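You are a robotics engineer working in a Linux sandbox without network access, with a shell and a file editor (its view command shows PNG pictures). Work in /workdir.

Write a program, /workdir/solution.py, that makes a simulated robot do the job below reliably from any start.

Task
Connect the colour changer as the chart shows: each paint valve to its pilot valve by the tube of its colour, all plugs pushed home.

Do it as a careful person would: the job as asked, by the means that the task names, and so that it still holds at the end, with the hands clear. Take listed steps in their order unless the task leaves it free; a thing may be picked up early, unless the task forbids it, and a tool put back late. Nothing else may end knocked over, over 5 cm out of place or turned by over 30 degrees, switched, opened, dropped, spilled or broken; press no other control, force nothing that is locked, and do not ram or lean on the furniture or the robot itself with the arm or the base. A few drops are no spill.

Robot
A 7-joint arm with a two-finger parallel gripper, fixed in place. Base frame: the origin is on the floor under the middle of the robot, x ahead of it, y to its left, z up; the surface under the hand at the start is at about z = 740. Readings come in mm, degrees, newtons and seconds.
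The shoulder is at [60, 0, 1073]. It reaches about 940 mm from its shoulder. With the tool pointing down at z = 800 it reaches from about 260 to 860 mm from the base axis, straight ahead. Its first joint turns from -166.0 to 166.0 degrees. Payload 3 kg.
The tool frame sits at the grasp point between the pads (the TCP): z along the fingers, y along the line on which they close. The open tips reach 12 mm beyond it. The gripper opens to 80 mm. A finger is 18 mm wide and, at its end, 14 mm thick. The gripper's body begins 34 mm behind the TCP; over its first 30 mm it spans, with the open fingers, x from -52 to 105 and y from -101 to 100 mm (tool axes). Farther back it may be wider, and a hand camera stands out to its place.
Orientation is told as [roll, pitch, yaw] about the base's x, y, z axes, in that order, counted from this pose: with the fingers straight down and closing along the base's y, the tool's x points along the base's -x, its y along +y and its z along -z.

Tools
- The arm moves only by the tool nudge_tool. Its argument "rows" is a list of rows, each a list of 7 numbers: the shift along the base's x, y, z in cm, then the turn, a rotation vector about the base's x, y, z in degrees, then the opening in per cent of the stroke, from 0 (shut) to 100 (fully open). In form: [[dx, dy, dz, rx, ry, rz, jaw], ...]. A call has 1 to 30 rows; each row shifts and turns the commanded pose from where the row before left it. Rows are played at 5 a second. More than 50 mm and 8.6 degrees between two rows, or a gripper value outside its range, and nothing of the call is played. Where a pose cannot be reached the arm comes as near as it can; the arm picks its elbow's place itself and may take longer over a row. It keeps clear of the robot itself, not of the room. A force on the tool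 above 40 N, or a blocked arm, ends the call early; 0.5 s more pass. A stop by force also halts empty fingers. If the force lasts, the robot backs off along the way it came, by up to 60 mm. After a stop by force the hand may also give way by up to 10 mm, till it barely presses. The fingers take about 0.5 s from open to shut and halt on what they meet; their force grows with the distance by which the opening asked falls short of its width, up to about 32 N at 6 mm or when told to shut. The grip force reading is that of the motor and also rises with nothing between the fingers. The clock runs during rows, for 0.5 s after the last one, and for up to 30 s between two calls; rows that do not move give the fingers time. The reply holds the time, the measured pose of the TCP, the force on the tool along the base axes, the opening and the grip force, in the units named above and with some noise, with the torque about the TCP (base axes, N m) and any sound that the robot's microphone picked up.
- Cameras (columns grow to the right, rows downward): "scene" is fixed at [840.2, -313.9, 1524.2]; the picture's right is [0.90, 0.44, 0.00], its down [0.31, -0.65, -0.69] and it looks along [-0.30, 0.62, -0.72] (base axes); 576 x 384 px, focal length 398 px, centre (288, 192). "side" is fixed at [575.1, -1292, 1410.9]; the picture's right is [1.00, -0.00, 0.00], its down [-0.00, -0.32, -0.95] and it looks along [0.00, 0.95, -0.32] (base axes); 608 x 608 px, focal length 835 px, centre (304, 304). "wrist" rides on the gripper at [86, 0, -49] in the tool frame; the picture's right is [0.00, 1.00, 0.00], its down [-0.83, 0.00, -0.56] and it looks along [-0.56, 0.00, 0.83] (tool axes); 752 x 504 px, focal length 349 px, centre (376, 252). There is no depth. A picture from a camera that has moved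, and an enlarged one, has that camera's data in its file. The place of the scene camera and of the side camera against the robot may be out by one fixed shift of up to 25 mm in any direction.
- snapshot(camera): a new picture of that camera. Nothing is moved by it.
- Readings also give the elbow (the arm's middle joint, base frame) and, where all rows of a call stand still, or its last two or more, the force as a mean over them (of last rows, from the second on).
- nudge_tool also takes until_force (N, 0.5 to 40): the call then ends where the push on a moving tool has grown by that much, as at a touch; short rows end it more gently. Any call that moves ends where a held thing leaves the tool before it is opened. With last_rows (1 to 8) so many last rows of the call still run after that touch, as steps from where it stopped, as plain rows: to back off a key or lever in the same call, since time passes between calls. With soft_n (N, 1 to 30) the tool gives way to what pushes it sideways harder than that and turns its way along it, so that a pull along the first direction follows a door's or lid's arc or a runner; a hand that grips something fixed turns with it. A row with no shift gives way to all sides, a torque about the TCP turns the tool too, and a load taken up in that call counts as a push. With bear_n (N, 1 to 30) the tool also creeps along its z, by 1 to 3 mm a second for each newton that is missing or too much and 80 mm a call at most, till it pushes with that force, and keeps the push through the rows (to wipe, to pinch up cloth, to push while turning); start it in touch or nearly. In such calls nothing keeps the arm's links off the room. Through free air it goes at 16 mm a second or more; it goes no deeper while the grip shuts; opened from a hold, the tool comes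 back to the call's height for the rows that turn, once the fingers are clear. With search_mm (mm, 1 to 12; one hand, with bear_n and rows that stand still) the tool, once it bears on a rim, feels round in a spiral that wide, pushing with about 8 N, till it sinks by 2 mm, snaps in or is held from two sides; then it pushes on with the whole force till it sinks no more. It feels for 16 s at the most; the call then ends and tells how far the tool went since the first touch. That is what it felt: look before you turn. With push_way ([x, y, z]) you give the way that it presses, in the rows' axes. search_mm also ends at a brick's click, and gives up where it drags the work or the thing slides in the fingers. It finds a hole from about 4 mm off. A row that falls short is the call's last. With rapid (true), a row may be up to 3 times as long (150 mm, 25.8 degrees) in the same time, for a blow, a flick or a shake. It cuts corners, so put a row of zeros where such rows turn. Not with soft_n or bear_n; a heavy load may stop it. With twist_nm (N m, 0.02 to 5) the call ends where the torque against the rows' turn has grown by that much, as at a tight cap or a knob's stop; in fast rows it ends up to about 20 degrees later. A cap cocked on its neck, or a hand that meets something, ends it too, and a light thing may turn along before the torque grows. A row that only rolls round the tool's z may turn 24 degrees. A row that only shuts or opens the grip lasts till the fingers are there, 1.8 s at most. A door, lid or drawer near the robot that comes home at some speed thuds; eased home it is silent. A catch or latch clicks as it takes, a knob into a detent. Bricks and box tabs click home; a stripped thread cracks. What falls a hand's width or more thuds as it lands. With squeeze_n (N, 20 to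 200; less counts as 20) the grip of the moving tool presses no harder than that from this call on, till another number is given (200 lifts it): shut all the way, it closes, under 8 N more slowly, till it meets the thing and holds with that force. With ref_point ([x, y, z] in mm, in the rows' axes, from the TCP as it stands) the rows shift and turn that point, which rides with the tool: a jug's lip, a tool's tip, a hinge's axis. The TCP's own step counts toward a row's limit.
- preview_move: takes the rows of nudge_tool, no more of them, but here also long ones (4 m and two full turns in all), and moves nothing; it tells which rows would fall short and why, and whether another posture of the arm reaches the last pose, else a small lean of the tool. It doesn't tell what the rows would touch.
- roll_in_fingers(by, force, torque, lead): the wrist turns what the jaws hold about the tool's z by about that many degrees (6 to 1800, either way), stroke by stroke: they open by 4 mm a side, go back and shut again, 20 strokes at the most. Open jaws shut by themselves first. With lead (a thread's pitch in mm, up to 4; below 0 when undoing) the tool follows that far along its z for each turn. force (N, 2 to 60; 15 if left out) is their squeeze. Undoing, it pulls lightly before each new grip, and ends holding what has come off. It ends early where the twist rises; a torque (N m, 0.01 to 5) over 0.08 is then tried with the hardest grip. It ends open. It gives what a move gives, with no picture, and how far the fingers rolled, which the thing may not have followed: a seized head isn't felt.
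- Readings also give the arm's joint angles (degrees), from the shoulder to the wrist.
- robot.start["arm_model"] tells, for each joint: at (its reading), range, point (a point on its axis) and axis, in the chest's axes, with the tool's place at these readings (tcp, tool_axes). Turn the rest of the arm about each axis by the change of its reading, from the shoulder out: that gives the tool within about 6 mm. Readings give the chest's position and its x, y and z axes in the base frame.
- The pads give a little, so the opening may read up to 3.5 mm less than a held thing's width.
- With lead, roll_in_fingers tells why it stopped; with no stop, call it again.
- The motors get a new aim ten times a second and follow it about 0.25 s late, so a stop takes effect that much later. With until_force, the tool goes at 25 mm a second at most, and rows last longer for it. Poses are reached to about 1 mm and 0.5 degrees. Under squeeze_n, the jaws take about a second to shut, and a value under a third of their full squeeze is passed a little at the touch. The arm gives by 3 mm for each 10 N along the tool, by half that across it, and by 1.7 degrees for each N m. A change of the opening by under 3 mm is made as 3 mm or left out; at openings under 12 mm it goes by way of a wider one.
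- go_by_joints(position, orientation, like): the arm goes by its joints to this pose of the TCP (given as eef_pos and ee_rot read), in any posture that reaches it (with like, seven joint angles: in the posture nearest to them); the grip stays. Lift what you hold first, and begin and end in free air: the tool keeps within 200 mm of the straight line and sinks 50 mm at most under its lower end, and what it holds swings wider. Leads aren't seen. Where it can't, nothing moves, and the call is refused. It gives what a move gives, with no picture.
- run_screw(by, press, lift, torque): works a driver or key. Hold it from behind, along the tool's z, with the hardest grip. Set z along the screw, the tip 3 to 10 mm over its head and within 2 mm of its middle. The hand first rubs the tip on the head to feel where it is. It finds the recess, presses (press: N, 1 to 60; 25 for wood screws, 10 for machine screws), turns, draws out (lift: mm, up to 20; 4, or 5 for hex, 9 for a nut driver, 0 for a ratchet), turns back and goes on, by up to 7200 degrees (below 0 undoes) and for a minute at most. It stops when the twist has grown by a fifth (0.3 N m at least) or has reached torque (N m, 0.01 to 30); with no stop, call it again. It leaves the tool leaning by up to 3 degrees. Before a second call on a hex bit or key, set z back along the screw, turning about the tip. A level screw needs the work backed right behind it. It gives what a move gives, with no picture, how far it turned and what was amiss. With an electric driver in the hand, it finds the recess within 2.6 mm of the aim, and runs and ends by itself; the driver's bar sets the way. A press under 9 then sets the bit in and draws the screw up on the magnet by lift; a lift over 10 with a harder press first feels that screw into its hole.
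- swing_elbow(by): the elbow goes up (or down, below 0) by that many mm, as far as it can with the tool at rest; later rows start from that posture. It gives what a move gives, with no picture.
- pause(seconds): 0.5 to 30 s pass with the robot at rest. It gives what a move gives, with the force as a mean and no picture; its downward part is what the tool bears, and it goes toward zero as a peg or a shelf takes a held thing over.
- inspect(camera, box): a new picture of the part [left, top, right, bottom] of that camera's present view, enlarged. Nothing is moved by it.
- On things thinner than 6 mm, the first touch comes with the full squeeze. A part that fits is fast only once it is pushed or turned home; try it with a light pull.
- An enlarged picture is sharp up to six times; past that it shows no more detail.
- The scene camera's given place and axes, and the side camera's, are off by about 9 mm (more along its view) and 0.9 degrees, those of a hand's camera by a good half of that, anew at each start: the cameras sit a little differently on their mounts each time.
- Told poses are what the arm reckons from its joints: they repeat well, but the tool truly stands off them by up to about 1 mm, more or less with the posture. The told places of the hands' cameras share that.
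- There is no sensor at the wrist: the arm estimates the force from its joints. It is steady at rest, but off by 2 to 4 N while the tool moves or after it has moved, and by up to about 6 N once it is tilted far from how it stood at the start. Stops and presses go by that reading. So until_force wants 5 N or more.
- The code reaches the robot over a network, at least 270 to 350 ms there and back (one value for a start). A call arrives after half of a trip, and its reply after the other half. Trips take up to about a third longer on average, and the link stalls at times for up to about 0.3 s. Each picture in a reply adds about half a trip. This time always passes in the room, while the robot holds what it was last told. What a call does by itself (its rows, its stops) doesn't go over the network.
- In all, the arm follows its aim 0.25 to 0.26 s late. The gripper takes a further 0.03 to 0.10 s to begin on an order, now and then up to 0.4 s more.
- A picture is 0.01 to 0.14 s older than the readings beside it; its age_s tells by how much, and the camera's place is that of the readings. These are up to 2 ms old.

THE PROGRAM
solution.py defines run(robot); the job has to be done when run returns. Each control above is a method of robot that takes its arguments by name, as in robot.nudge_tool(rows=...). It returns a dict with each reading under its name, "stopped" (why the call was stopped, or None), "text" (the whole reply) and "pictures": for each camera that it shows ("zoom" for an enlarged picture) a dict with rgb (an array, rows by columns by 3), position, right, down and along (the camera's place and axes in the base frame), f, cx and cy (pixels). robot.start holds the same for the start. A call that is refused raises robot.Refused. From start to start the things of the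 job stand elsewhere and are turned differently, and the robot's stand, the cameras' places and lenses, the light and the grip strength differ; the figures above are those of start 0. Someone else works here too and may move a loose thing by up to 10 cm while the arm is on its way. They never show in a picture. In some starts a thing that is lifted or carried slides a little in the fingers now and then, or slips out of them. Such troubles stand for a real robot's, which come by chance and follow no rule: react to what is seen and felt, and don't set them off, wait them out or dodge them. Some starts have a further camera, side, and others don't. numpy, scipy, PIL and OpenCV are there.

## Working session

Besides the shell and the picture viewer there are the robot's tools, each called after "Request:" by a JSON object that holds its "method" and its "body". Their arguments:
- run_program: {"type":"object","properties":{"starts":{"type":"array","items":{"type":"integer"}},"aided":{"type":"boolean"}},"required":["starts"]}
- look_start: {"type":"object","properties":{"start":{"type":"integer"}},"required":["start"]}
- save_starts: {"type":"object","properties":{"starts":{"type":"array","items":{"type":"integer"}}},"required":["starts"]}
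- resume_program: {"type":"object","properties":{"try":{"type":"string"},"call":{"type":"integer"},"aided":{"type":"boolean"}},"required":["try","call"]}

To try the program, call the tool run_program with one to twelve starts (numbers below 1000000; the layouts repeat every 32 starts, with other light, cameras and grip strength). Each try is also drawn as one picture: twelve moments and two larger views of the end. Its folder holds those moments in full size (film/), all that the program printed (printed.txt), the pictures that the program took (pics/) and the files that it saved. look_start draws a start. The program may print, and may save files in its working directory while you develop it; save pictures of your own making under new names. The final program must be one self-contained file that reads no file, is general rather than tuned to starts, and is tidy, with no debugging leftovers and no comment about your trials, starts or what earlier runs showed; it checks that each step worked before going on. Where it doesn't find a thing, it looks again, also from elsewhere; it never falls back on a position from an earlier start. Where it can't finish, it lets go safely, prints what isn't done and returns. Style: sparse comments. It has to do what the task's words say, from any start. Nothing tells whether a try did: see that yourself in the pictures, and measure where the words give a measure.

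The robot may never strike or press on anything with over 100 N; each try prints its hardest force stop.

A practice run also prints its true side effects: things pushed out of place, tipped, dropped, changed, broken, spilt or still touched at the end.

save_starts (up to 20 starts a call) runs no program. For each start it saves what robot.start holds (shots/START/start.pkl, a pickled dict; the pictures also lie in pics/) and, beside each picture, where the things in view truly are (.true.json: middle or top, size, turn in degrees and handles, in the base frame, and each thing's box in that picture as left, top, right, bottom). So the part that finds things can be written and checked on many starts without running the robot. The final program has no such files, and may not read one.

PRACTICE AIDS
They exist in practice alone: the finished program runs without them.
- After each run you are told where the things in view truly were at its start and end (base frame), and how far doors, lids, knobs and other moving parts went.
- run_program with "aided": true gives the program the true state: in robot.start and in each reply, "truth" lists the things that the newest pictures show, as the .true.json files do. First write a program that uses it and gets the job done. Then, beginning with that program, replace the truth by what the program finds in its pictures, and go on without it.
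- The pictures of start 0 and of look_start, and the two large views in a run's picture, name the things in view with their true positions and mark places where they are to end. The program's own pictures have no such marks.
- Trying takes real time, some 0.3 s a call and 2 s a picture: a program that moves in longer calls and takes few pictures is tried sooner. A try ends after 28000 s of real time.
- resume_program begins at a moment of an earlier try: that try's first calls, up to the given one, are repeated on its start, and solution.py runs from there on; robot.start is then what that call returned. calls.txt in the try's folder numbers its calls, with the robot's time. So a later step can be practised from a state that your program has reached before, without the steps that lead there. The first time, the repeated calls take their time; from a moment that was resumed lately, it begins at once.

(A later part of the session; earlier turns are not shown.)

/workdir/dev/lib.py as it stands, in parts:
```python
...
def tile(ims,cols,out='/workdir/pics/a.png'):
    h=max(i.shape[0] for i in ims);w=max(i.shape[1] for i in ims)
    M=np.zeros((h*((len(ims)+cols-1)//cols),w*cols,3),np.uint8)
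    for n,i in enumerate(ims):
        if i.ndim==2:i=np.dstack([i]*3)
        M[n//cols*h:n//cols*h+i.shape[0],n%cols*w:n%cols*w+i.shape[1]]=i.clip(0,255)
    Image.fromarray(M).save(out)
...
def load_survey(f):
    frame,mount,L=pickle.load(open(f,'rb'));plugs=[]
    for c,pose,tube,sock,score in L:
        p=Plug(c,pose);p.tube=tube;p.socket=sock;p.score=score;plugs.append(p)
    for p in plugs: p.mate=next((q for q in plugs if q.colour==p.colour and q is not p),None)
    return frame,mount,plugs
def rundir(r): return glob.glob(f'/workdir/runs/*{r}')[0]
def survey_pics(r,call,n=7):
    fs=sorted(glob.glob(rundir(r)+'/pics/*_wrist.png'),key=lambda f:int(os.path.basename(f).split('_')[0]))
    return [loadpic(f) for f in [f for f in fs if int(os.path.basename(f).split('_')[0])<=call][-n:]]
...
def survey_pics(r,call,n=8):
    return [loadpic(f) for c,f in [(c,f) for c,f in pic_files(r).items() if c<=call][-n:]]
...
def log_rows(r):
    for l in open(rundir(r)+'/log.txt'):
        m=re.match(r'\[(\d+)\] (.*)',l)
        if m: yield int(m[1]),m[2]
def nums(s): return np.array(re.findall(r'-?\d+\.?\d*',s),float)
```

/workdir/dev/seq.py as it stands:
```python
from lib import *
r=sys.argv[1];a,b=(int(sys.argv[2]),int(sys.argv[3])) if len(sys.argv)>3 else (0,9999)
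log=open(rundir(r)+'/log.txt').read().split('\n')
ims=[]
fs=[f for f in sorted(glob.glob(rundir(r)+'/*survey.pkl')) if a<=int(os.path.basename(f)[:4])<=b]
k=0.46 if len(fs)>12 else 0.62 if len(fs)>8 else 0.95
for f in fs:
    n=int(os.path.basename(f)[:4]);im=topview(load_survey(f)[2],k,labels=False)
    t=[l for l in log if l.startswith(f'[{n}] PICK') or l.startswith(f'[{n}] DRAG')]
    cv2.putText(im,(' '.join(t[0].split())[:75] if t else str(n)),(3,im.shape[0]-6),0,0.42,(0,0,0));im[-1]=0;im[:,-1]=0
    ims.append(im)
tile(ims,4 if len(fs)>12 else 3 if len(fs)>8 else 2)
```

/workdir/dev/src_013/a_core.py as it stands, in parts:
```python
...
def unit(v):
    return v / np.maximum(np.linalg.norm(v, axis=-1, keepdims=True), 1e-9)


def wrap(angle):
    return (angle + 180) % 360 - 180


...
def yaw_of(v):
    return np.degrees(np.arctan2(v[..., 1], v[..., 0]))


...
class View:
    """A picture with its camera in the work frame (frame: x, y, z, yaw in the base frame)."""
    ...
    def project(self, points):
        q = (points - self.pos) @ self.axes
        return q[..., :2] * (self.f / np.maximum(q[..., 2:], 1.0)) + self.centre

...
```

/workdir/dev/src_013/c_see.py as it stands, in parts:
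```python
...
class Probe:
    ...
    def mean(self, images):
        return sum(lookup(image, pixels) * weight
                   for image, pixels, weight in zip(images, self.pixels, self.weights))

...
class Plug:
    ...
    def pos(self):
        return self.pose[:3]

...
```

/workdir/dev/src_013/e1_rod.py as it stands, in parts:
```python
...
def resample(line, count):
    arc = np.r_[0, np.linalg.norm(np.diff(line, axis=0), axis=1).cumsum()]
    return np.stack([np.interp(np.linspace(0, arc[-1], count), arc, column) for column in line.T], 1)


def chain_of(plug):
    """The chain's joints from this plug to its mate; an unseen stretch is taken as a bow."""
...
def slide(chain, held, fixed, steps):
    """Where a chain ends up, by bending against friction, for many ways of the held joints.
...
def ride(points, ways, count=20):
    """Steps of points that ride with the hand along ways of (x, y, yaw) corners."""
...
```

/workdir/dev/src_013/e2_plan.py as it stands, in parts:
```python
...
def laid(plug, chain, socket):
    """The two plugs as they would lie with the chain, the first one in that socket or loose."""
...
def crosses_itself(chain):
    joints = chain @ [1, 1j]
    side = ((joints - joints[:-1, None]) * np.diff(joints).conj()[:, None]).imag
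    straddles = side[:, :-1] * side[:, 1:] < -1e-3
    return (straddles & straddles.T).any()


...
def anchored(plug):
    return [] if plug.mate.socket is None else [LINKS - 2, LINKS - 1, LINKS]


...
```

View /workdir/pics/a.png

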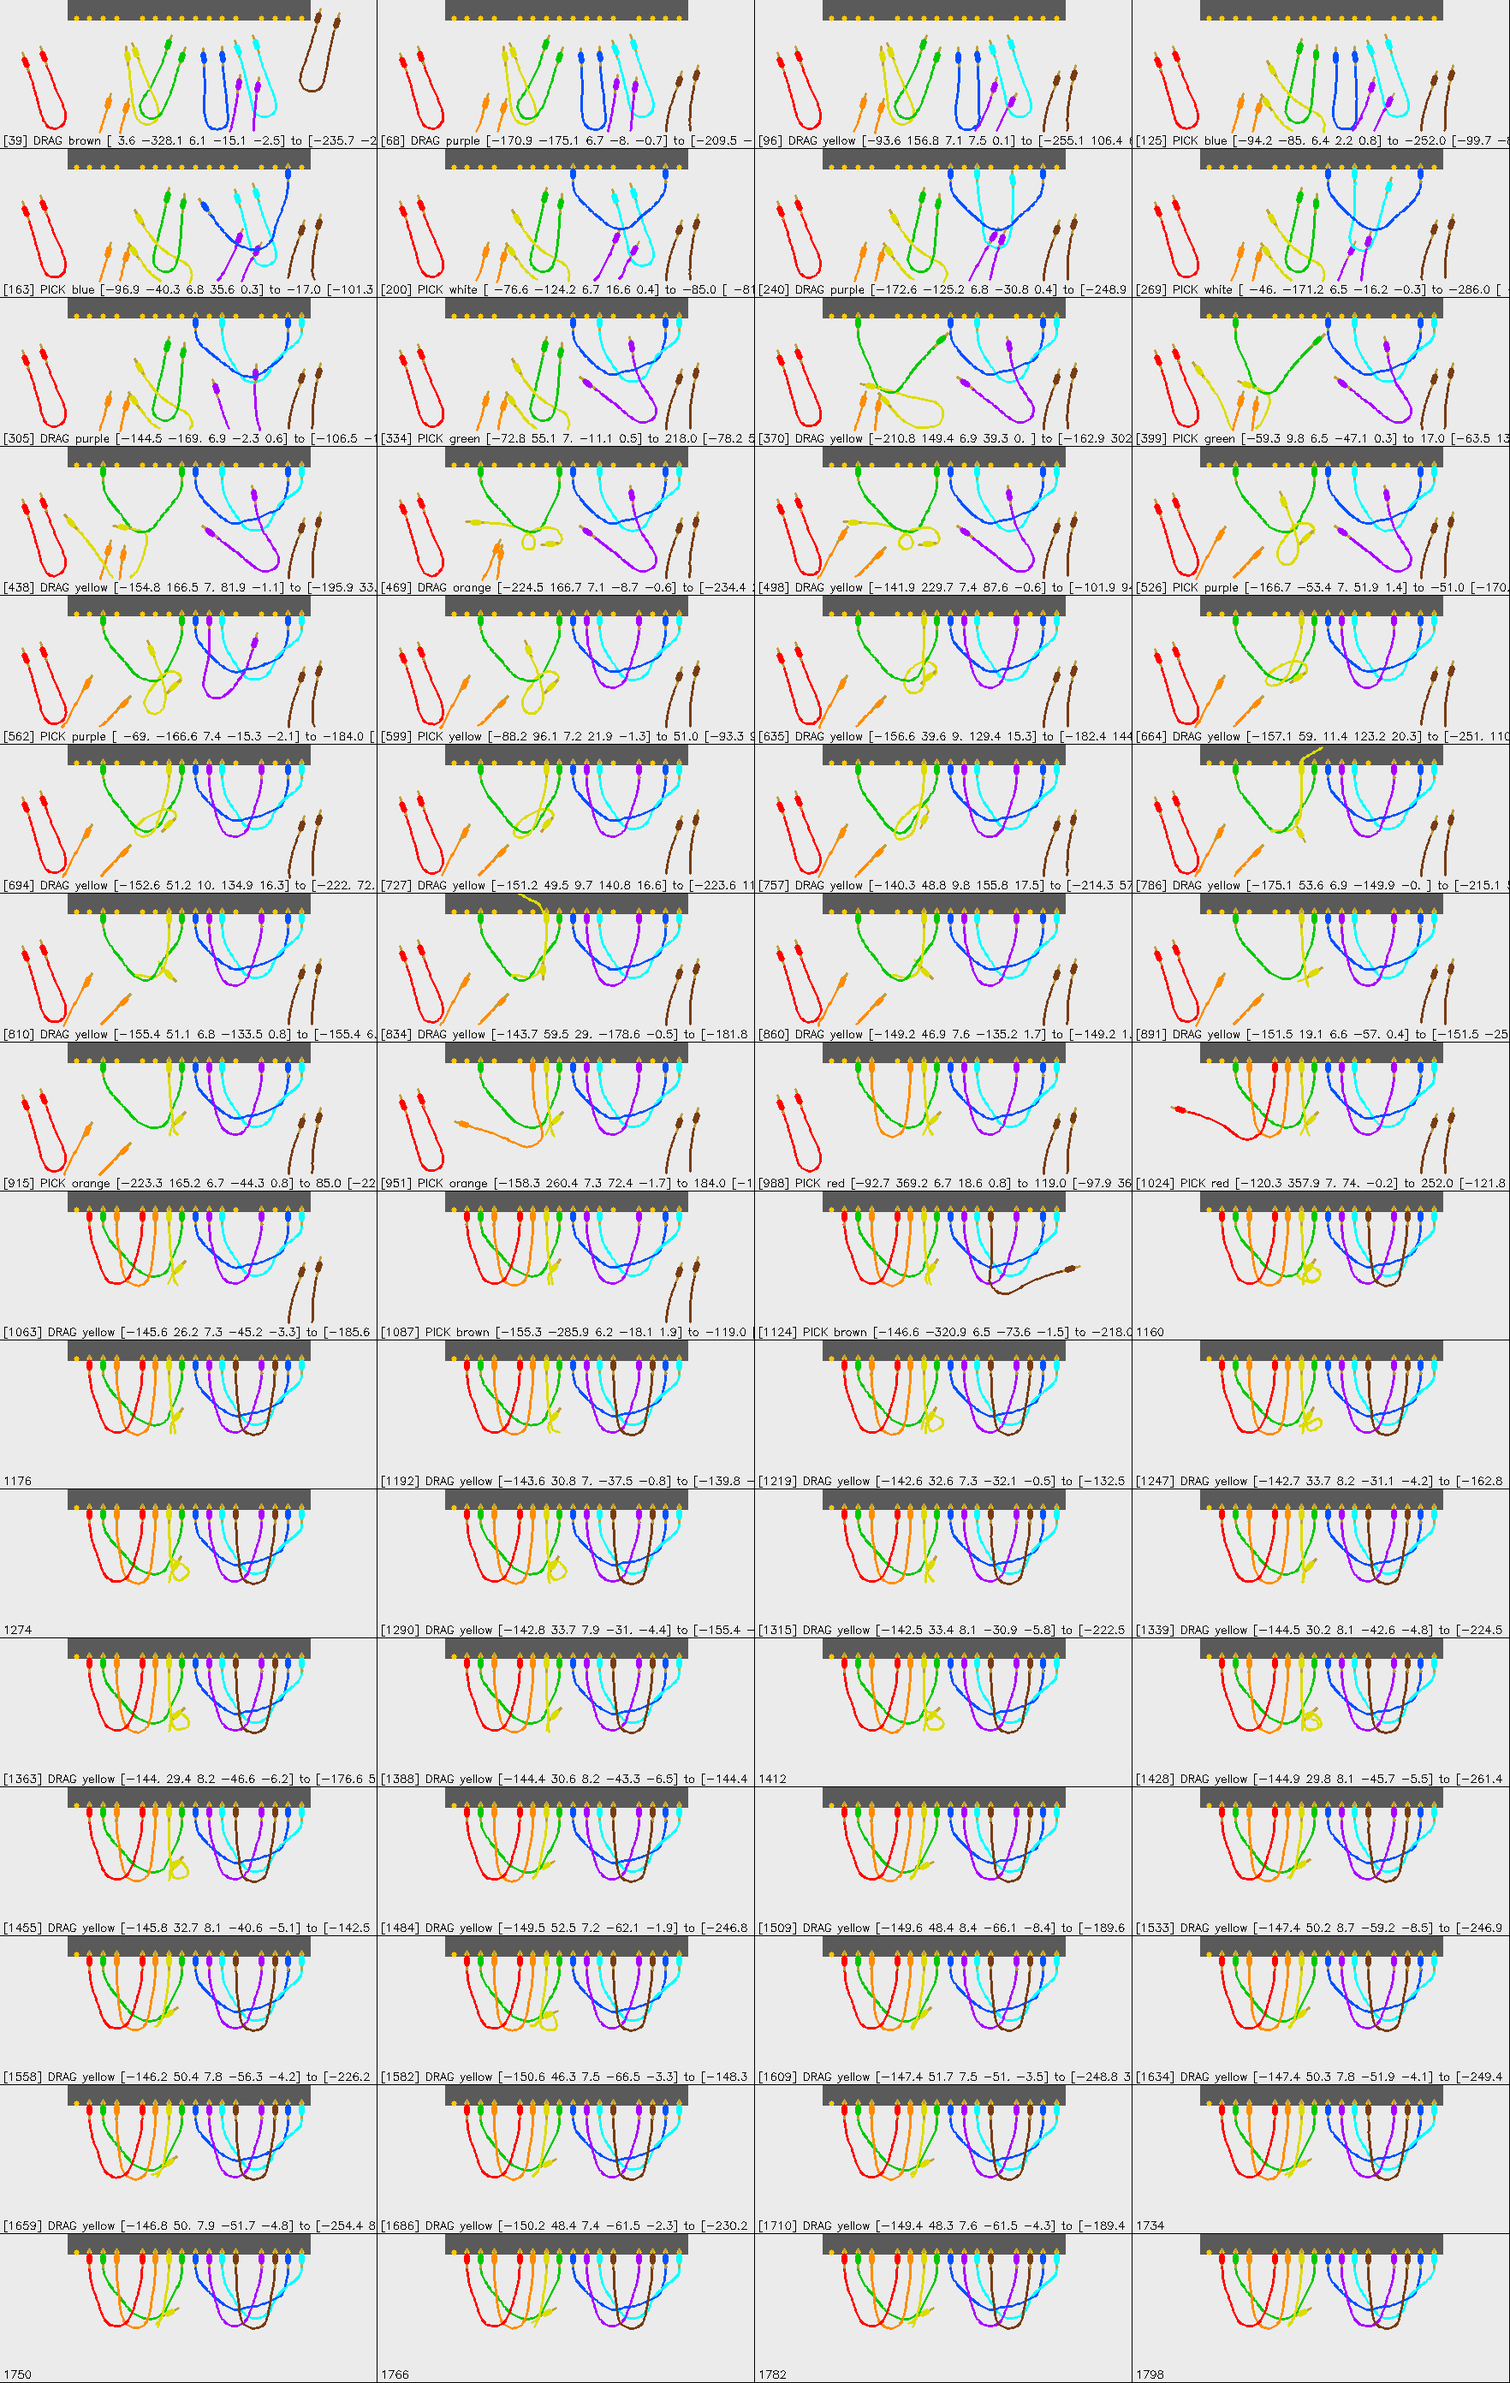

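```bash
cd /workdir/dev && cat > t22.py <<'EOF'
# crops of survey pictures round a point: run x y half call call ...
from lib import *
r=sys.argv[1];P=np.array([float(sys.argv[2]),float(sys.argv[3]),15]);half=float(sys.argv[4]);ims=[]
for c in map(int,sys.argv[5:]):
    frame,mount,plugs=load_survey(f'{rundir(r)}/{c:04d}_survey.pkl')
    vs=[View(p,frame,mount) for p in survey_pics(r,c)]
    vs.sort(key=lambda v:abs(v.pos[1]-P[1]))
    for v in (vs[0],vs[3]):
        uv=v.project(P);h=half*v.f/np.linalg.norm(P-v.pos);k=380/(2*h)
        ims.append(cv2.warpAffine(v.rgb,np.array([[k,0,190-k*uv[0]],[0,k,190-k*uv[1]]]),(380,380),flags=cv2.INTER_CUBIC));cv2.putText(ims[-1],str(c),(3,14),0,.5,(255,0,0))
tile(ims,4)
EOF
python3 t22.py 013_start24312 -190 110 150 370 399 438 469 526 635 786 1192
```

```text
(no output)
```

View /workdir/pics/a.png

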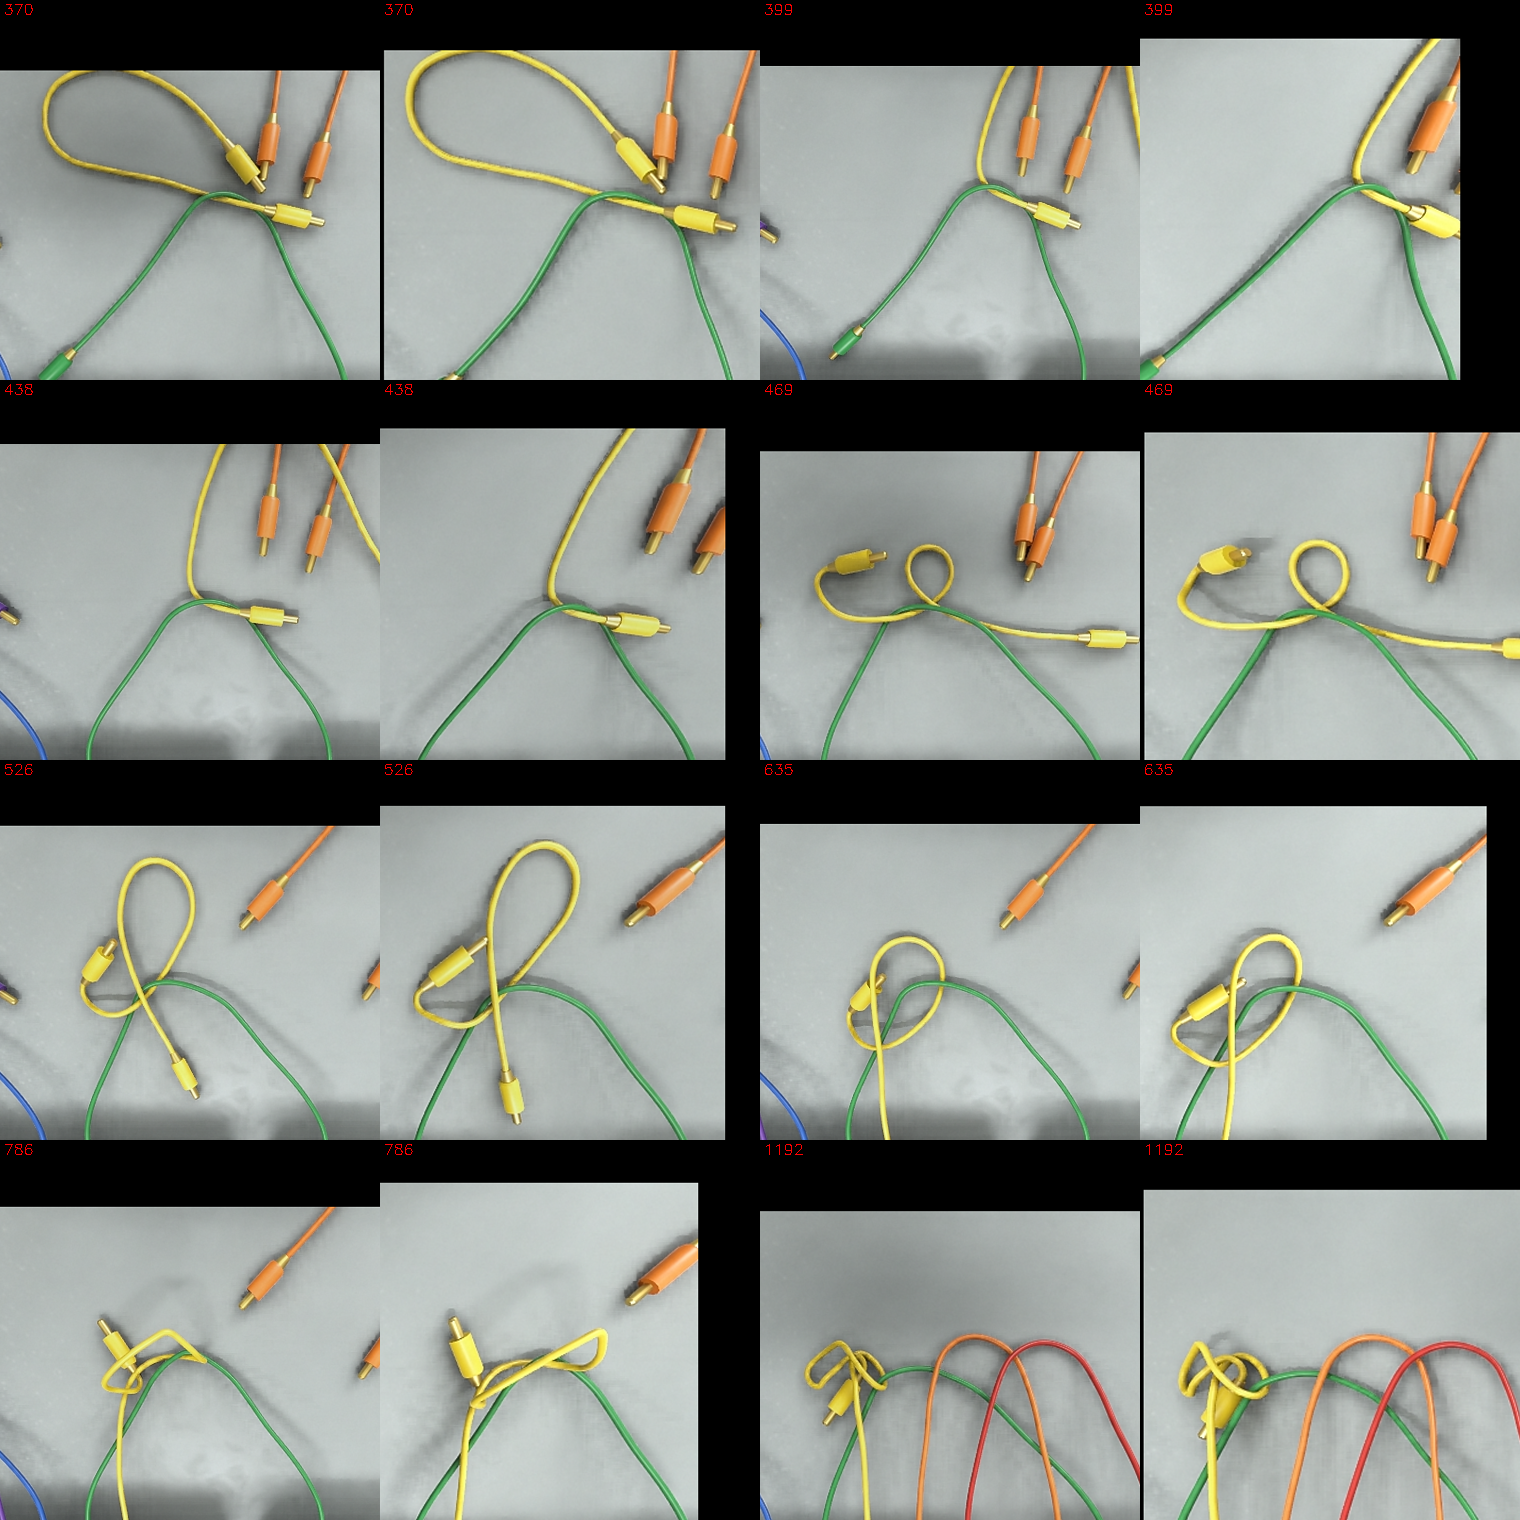

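```bash
cd /workdir/dev && cat > t23.py <<'EOF'
import lib
from lib import *
lib.LOG=lambda *a:0
def strain(ch):
    t=np.radians(wrap(np.diff(yaw_of(np.diff(ch,axis=0)))));return (t**2).sum()
def total_turn(ch): return abs(wrap(np.diff(yaw_of(np.diff(ch,axis=0))))).sum()
rows=[];ims=[]
for d in sorted(sum([glob.glob(f'/workdir/runs/{a}_start*') for a in sys.argv[1:]],[])):
    r=os.path.basename(d)
    if not os.path.exists(d+'/log.txt'): continue
    L=list(log_rows(r))
    for i,(c,l) in enumerate(L):
        if not l.startswith('DRAG'): continue
        before=[x for _,x in L[:i] if x.startswith('plan')][-1];nxt=[(cc,x) for cc,x in L[i:] if x.startswith('plan')]
        if not nxt: continue
        ev=[x for cc,x in L if c<cc<nxt[0][0]]
        if 'PICK FAILED' in ev: continue
        n=nums(l);frame,mount,plugs=load_survey(f'{d}/{c:04d}_survey.pkl');_,_,after=load_survey(f'{d}/{nxt[0][0]:04d}_survey.pkl')
        col=l.split()[1];p=min([p for p in plugs if p.colour==col],key=lambda p:np.linalg.norm(p.pos-n[:3]));ch=chain_of(p);bt='True' in l
        k=np.linalg.norm((ch[1:]+ch[:-1])/2-n[8:10],axis=1).argmin();j=[k,k+1] if bt else [0,1,2]
        way=[np.r_[n[8:10],n[11]],n[5:8]];res=slide(ch,j,anchored(p),ride(ch[j],[way]))[0]
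        A=[a for a in after if a.colour==col]
        if not A: continue
        err=max(min(np.linalg.norm(e.pos-a.pos) for a in A) for e in laid(p,res,None))
        back=-(way[1][:2]-way[0][:2])@unit(ch[j[0]]-ch[j[-1]])
        fixed=[q for q in plugs if q.colour!=col and (q.socket is not None or q.mate.socket is not None)]
        pin=len({q.colour for q in fixed if cdist(q.tube[:,:2],resample(ch[j[-1]:],80)).min()<5})
        ca=chain_of(A[0])
        rows.append((r,c,col[:3],int(j[0]),int(back),int(way[1][2]-way[0][2]),pin,p.mate.socket is not None,round(strain(ch),1),round(strain(res),1),round(strain(ca),1),int(crosses_itself(ch)),int(crosses_itself(res)),int(crosses_itself(ca)),int(err),round(float(before.split()[1])-float(nxt[0][1].split()[1]),1),any('SNAG' in e for e in ev)))
print('run call col joint back turn pin anchored strain(before,pred,after) cross(b,p,a) err gain snag',len(rows))
for x in sorted(rows,key=lambda x:-x[9])[:45]: print(*x)
print()
for x in sorted(rows,key=lambda x:-x[9])[45:]:
    if x[10]>4 or x[13]: print(*x)
for lo,hi in ((0,2),(2,2.5),(2.5,3),(3,4),(4,5),(5,99)):
    x=[r for r in rows if lo<=r[9]<hi];print(lo,hi,len(x),np.mean([r[15] for r in x]).round(1),np.median([r[14] for r in x]))
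for pin in (0,1,2):
    for b in (0,1):
        x=[r for r in rows if min(r[6],2)==pin and (r[4]>40)==b]
        if x: print('pin',pin,'back',b,len(x),np.mean([r[15] for r in x]).round(1),np.median([r[14] for r in x]))
EOF
python3 t23.py 011 012 013
```

```text
run call col joint back turn pin anchored strain(before,pred,after) cross(b,p,a) err gain snag 127
012_start4107 801 pur 6 -99 0 2 True 8.8 12.2 14.1 1 0 1 98 0.5 True
012_start4107 768 pur 5 -88 0 2 True 8.4 10.3 8.8 1 1 1 149 -0.2 True
013_start23127 805 yel 0 -58 118 2 True 8.3 9.8 8.2 1 1 0 3 5.2 False
012_start4107 833 pur 2 26 -28 2 True 14.1 9.3 4.2 1 1 0 8 4.4 False
013_start24312 664 yel 7 67 0 1 True 5.4 9.1 5.4 1 1 1 47 0.0 True
013_start24312 1455 yel 12 59 0 1 True 15.7 8.0 9.9 1 1 1 75 0.0 False
013_start17197 347 red 4 -15 0 3 True 4.5 6.6 4.2 1 1 1 36 5.9 False
013_start24312 727 yel 7 50 0 1 True 5.2 6.2 5.1 1 1 1 44 0.0 True
013_start24312 860 yel 0 -31 125 1 True 2.9 6.1 5.0 1 1 1 17 0.0 False
013_start24312 694 yel 7 14 0 1 True 5.4 6.0 5.3 1 1 1 83 0.0 True
013_start16008 362 whi 7 -113 0 1 False 3.5 5.3 4.7 1 1 1 59 1.2 False
013_start24312 757 yel 6 24 0 1 True 15.5 4.8 14.9 1 1 1 79 0.0 False
012_start12309 325 blu 9 133 0 1 True 1.0 4.1 2.6 0 0 0 24 -5.8 False
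012_start2057 67 pur 0 -124 0 0 False 2.6 4.0 1.5 1 1 0 62 3.7 False
013_start23127 1122 pur 9 127 0 1 True 1.1 3.7 2.3 0 0 0 34 0.0 False
013_start23127 720 yel 0 -43 -175 2 False 15.5 3.6 17.5 1 1 1 43 13.7 False
013_start16008 333 whi 4 -43 104 1 False 2.1 3.3 3.5 1 0 1 57 0.1 False
011_start33 401 blu 4 58 0 0 False 1.4 3.2 11.2 0 0 0 52 6.2 False
013_start23127 124 gre 7 134 0 0 True 1.4 3.2 2.4 0 0 0 97 -3.1 False
013_start23127 580 yel 11 64 0 2 False 9.3 3.2 8.6 1 1 1 153 5.7 False
013_start24312 498 yel 0 133 -87 1 False 7.7 3.2 5.0 1 1 1 48 1.0 False
013_start24312 635 yel 9 -19 0 1 True 5.0 3.2 5.3 1 1 1 46 0.0 False
013_start23127 1093 whi 7 14 0 0 False 2.8 3.1 2.2 0 0 0 8 0.3 False
013_start19568 39 yel 7 15 0 0 False 1.9 3.0 4.5 0 0 0 24 8.4 False
012_start11284 331 gre 0 -38 0 0 False 3.7 2.9 3.0 1 1 1 3 -0.7 False
012_start4107 649 pur 2 -14 -76 2 False 5.4 2.9 6.3 1 1 0 49 -2.4 False
011_start35 402 whi 6 34 0 0 False 1.5 2.8 2.9 0 0 0 34 5.7 False
011_start35 707 whi 2 47 86 3 True 1.9 2.8 2.1 0 0 0 56 6.9 False
012_start4107 677 pur 13 -101 0 2 False 6.3 2.8 6.7 0 0 1 73 1.8 False
012_start11284 70 gre 2 -107 0 0 False 2.2 2.7 2.4 0 1 1 29 -2.6 False
012_start11284 126 gre 0 -38 0 0 False 2.4 2.7 2.5 1 1 1 16 7.5 False
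012_start4107 705 pur 10 -40 0 1 False 6.7 2.7 11.2 1 0 1 76 5.6 False
012_start4107 94 yel 6 29 0 0 False 1.5 2.6 2.7 0 0 1 48 1.8 False
013_start23127 222 ora 4 30 -71 0 False 2.1 2.5 1.5 0 0 0 40 -4.5 False
012_start12309 134 bro 10 75 0 0 False 1.9 2.4 1.8 0 0 0 18 5.1 False
012_start4107 185 ora 7 81 0 0 False 1.4 2.4 2.2 0 0 0 10 1.0 False
012_start9233 72 bro 11 169 0 0 False 1.9 2.4 1.8 0 0 0 16 6.3 False
012_start7183 498 red 3 34 51 1 False 2.3 2.3 2.1 0 0 0 13 6.0 False
013_start23127 515 yel 2 33 0 1 False 12.6 2.3 13.9 1 0 1 78 -2.8 False
013_start23127 632 yel 8 6 0 2 False 12.9 2.3 7.5 1 0 1 117 10.0 False
011_start39 140 blu 3 -25 49 0 False 1.8 2.2 1.7 0 0 0 18 0.4 False
013_start16008 159 red 11 48 0 0 False 1.9 2.2 1.6 0 0 0 15 12.6 False
013_start23127 430 gre 3 72 0 0 True 3.2 2.2 5.1 0 0 1 32 14.8 False
013_start23127 1151 pur 3 15 79 1 True 2.3 2.2 2.1 0 0 0 25 7.0 False
011_start35 551 whi 6 196 0 1 False 2.4 2.1 2.2 0 0 0 8 16.7 False

011_start33 338 whi 7 46 0 0 False 2.2 1.8 2.4 1 0 1 72 5.8 False
013_start16008 110 whi 2 118 0 0 False 2.0 1.8 10.6 0 0 1 74 -2.2 False
013_start17197 531 blu 6 5 0 0 True 2.1 1.7 2.3 0 0 1 141 4.8 False
013_start24312 438 yel 0 139 -81 1 False 2.2 1.1 7.7 0 0 1 61 -5.3 False
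0 2 74 4.8 23.5
2 2.5 19 5.7 18.0
2.5 3 10 1.9 44.0
3 4 10 3.2 47.0
4 5 3 -0.7 62.0
5 99 11 1.5 47.0
pin 0 back 0 41 3.3 16.0
pin 0 back 1 40 5.5 28.5
pin 1 back 0 15 2.6 46.0
pin 1 back 1 14 3.4 31.0
pin 2 back 0 13 5.1 36.0
pin 2 back 1 4 6.0 47.5
```

```bash
cd /workdir/dev && python3 seq.py 013_start23127 && grep -E "DRAG|PICK|MISS|FAILED|ROCK|SNAG" ../runs/013_start23127/log.txt | sed -E 's/ +/ /g' | cut -c1-150; grep -o "^[0-9]* .*passed its limit at [0-9]* N" ../runs/013_start23127/trace.txt | sed -E 's/ +/ /g' | cut -c1-100
```

```text
[39] DRAG yellow [-88.1 165.9 6.6 0.8 0. ] to [-208.1 345.9 0.8] [-88.1 165.9 13. ] 0.77 0.0 False cost 3.67 0.0
[67] PICK green [-124.2 43.8 6.5 -30.4 -0.2] to 17.0 [-129. 46.6 15.7] -30.44 25.0 False cost 0.11 0.11
[124] DRAG green [-91.8 104.7 6.1 -22.6 0.7] to [-246.7 -44. 56.5] [-206.7 91. 13.4] 56.5 0.0 True cost 3.75 0.1
[173] DRAG yellow [-79.8 76.9 7.5 10.8 -3.2] to [-238. -100.9 -4. ] [-238. 79.1 13. ] -3.98 0.0 True cost 7.37 0.1
[222] DRAG orange [-154.4 207.6 7.1 66. -1.3] to [-140.5 95.9 -1. ] [-180.5 140.9 13. ] 70.96 0.0 True cost 3.5 0.3
[271] PICK green [-104. 17.5 6.6 37.5 -0. ] to 218.0 [-106.4 15.7 15.7] 37.52 25.0 False cost 2.99 2.99
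[286] MISS
[296] MISS
[305] MISS
[313] MISS
[320] MISS
[324] MISS
[329] MISS
[333] MISS
[338] MISS
[339] ENTER FAILED 11.5 None
[381] DRAG yellow [-205.1 112.7 8.4 93.5 0.5] to [-249.3 264.5 -33.5] [-169.3 84.5 13. ] -33.53 0.0 True cost 6.98 0.24
[430] DRAG green [-91.5 124.7 7.7 19.5 6. ] to [-210.9 20.9 7.5] [-130.9 110.9 13. ] 7.52 0.0 True cost 3.32 0.09
[459] PICK green [-144.5 4. 6.7 -43.6 -1. ] to 218.0 [-148.5 7.8 15.7] -43.57 25.0 False cost 0.21 0.21
[515] DRAG yellow [-164.7 214.2 4.4 -23.1 6.1] to [-244.4 266.5 14.9] [-204.4 221.5 13. ] 14.93 0.0 True cost 5.89 0.2
[544] PICK orange [-67. 141.6 6.6 -1.8 -0.1] to 85.0 [-72.5 141.8 15.7] -1.82 25.0 False cost 0.0 0.0
[580] DRAG yellow [-157.4 221.5 2.9 -51.7 10.8] to [-100.7 141.6 -2.7] [-180.7 186.6 18. ] -2.7 0.0 True cost 7.72 1.17
[632] DRAG yellow [-174.4 187.5 4.9 14.1 -4.9] to [-233.8 260.8 6.6] [-233.8 170.8 14.6] 6.6 0.0 True cost 6.07 0.0
[661] PICK orange [-216.2 291.2 6.4 105.2 0.2] to 184.0 [-215.1 285.9 15.7] 95.22 25.0 False cost 0.71 0.71
[720] DRAG yellow [-164.9 224.1 12.8 175.8 -24.4] to [-204.9 269.1 -20. ] [-164.9 224.1 18.8] 155.82 0.0 False cost 7.25 1.08
[768] PICK yellow [-199.1 272.2 7. 56. -0.9] to 51.0 [-202.1 267.7 15.7] 55.99 25.0 False cost 0.22 0.22
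[805] DRAG yellow [-163.7 47.8 7.5 -118.7 -3. ] to [-203.7 2.8 20. ] [-163.7 47.8 13.5] -98.69 0.0 False cost 6.32 1.19
[853] PICK yellow [-204. -0.8 7. -30.7 -0.5] to 286.0 [-208.7 2.1 15.7] -30.68 25.0 False cost 0.07 0.07
[909] PICK red [ 12. 444.5 6.5 19.8 -1. ] to 252.0 [ 6.9 442.3 15.7] 29.84 25.0 False cost 0.2 0.2
[946] PICK red [-64.6 322.9 6.7 63.9 -0.9] to 119.0 [-67.8 318.7 15.7] 33.9 25.0 False cost 1.66 1.66
[983] PICK blue [-120.7 -43.8 6.4 33.8 0.1] to -17.0 [-125.2 -46.9 15.7] 33.84 25.0 False cost 0.07 0.07
[1021] PICK blue [-70.9 -96.9 6.3 -27.7 0.8] to -252.0 [-75.8 -94.4 15.7] -27.7 25.0 False cost 0.06 0.06
[1057] PICK purple [ -62.2 -145.4 6.2 19.4 0.8] to -51.0 [ -67.4 -147.2 15.7] 19.36 25.0 False cost 0.04 0.04
[1093] DRAG white [-110.3 -199.1 6.9 -36. -1.3] to [-258.9 -282.7 -12. ] [-218.9 -147.7 13. ] -11.97 0.0 True cost 4.56 0.0
[1122] DRAG purple [ -68.1 -252.1 6.3 -49.8 0.6] to [-142. 39.2 -44.5] [-182. -140.8 13. ] -44.5 0.0 True cost 4.9 0.11
[1151] DRAG purple [-137.3 -117.1 7.1 -80.7 -3.7] to [-227.8 -58.4 1. ] [-147.8 -58.4 13. ] -78.0 0.0 True cost 4.37 0.29
[1180] PICK purple [-167.2 -91.4 6.3 -31.2 1.2] to -184.0 [-171.9 -88.6 15.7] -31.21 25.0 False cost 0.09 0.09
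[1216] PICK white [-146.9 -237.7 6.9 13.8 1. ] to -85.0 [-152.3 -239. 15.7] 13.77 25.0 False cost 0.03 0.03
[1253] PICK white [-129.8 -276.6 6.7 -66.2 -0.3] to -286.0 [-132.1 -271.5 15.7] -66.19 25.0 False cost 0.29 0.29
[1290] PICK brown [-213.9 -317.4 6.9 9.7 -1.2] to -119.0 [-219.3 -318.3 15.7] 9.73 25.0 False cost 0.06 0.06
[1327] PICK brown [-205.1 -345.8 6.4 -98. -2.9] to -218.0 [-204.7 -340.3 15.7] -88.0 25.0 False cost 0.83 0.83
1369 2401.0 [ -19.2 -285.8 47.5] [ 0.1 -24.3 0.4] F [-1.7 -0.3 -0.3] w 11.7 [ -1. 65. 27. 73. -22. 2
1370 2403.2 [ -19. -285.9 47.6] [ 0.2 -24. 0.5] F [-5.2 0.8 1.6] w 11.7 [ -1. 65. 27. 73. -22. 27. -
1381 2423.2 [ -18.5 -251.6 47.5] [ 0.2 -24.3 0. ] F [-2. 2.4 1. ] w 11.5 [ 1. 62. 25. 79. -21. 22. -
1382 2425.3 [ -17.8 -251.6 47.6] [ 0.1 -24.4 0.1] F [-3.7 3. 2.8] w 11.5 [ 1. 62. 25. 78. -21. 22. -
1429 2513.0 [-15.5 -84.8 46.8] [ 0.2 -24.7 0. ] F [-4.9 1.6 0.9] w 11.5 [ 18. 52. 16. 94. -21. 11. 0
```

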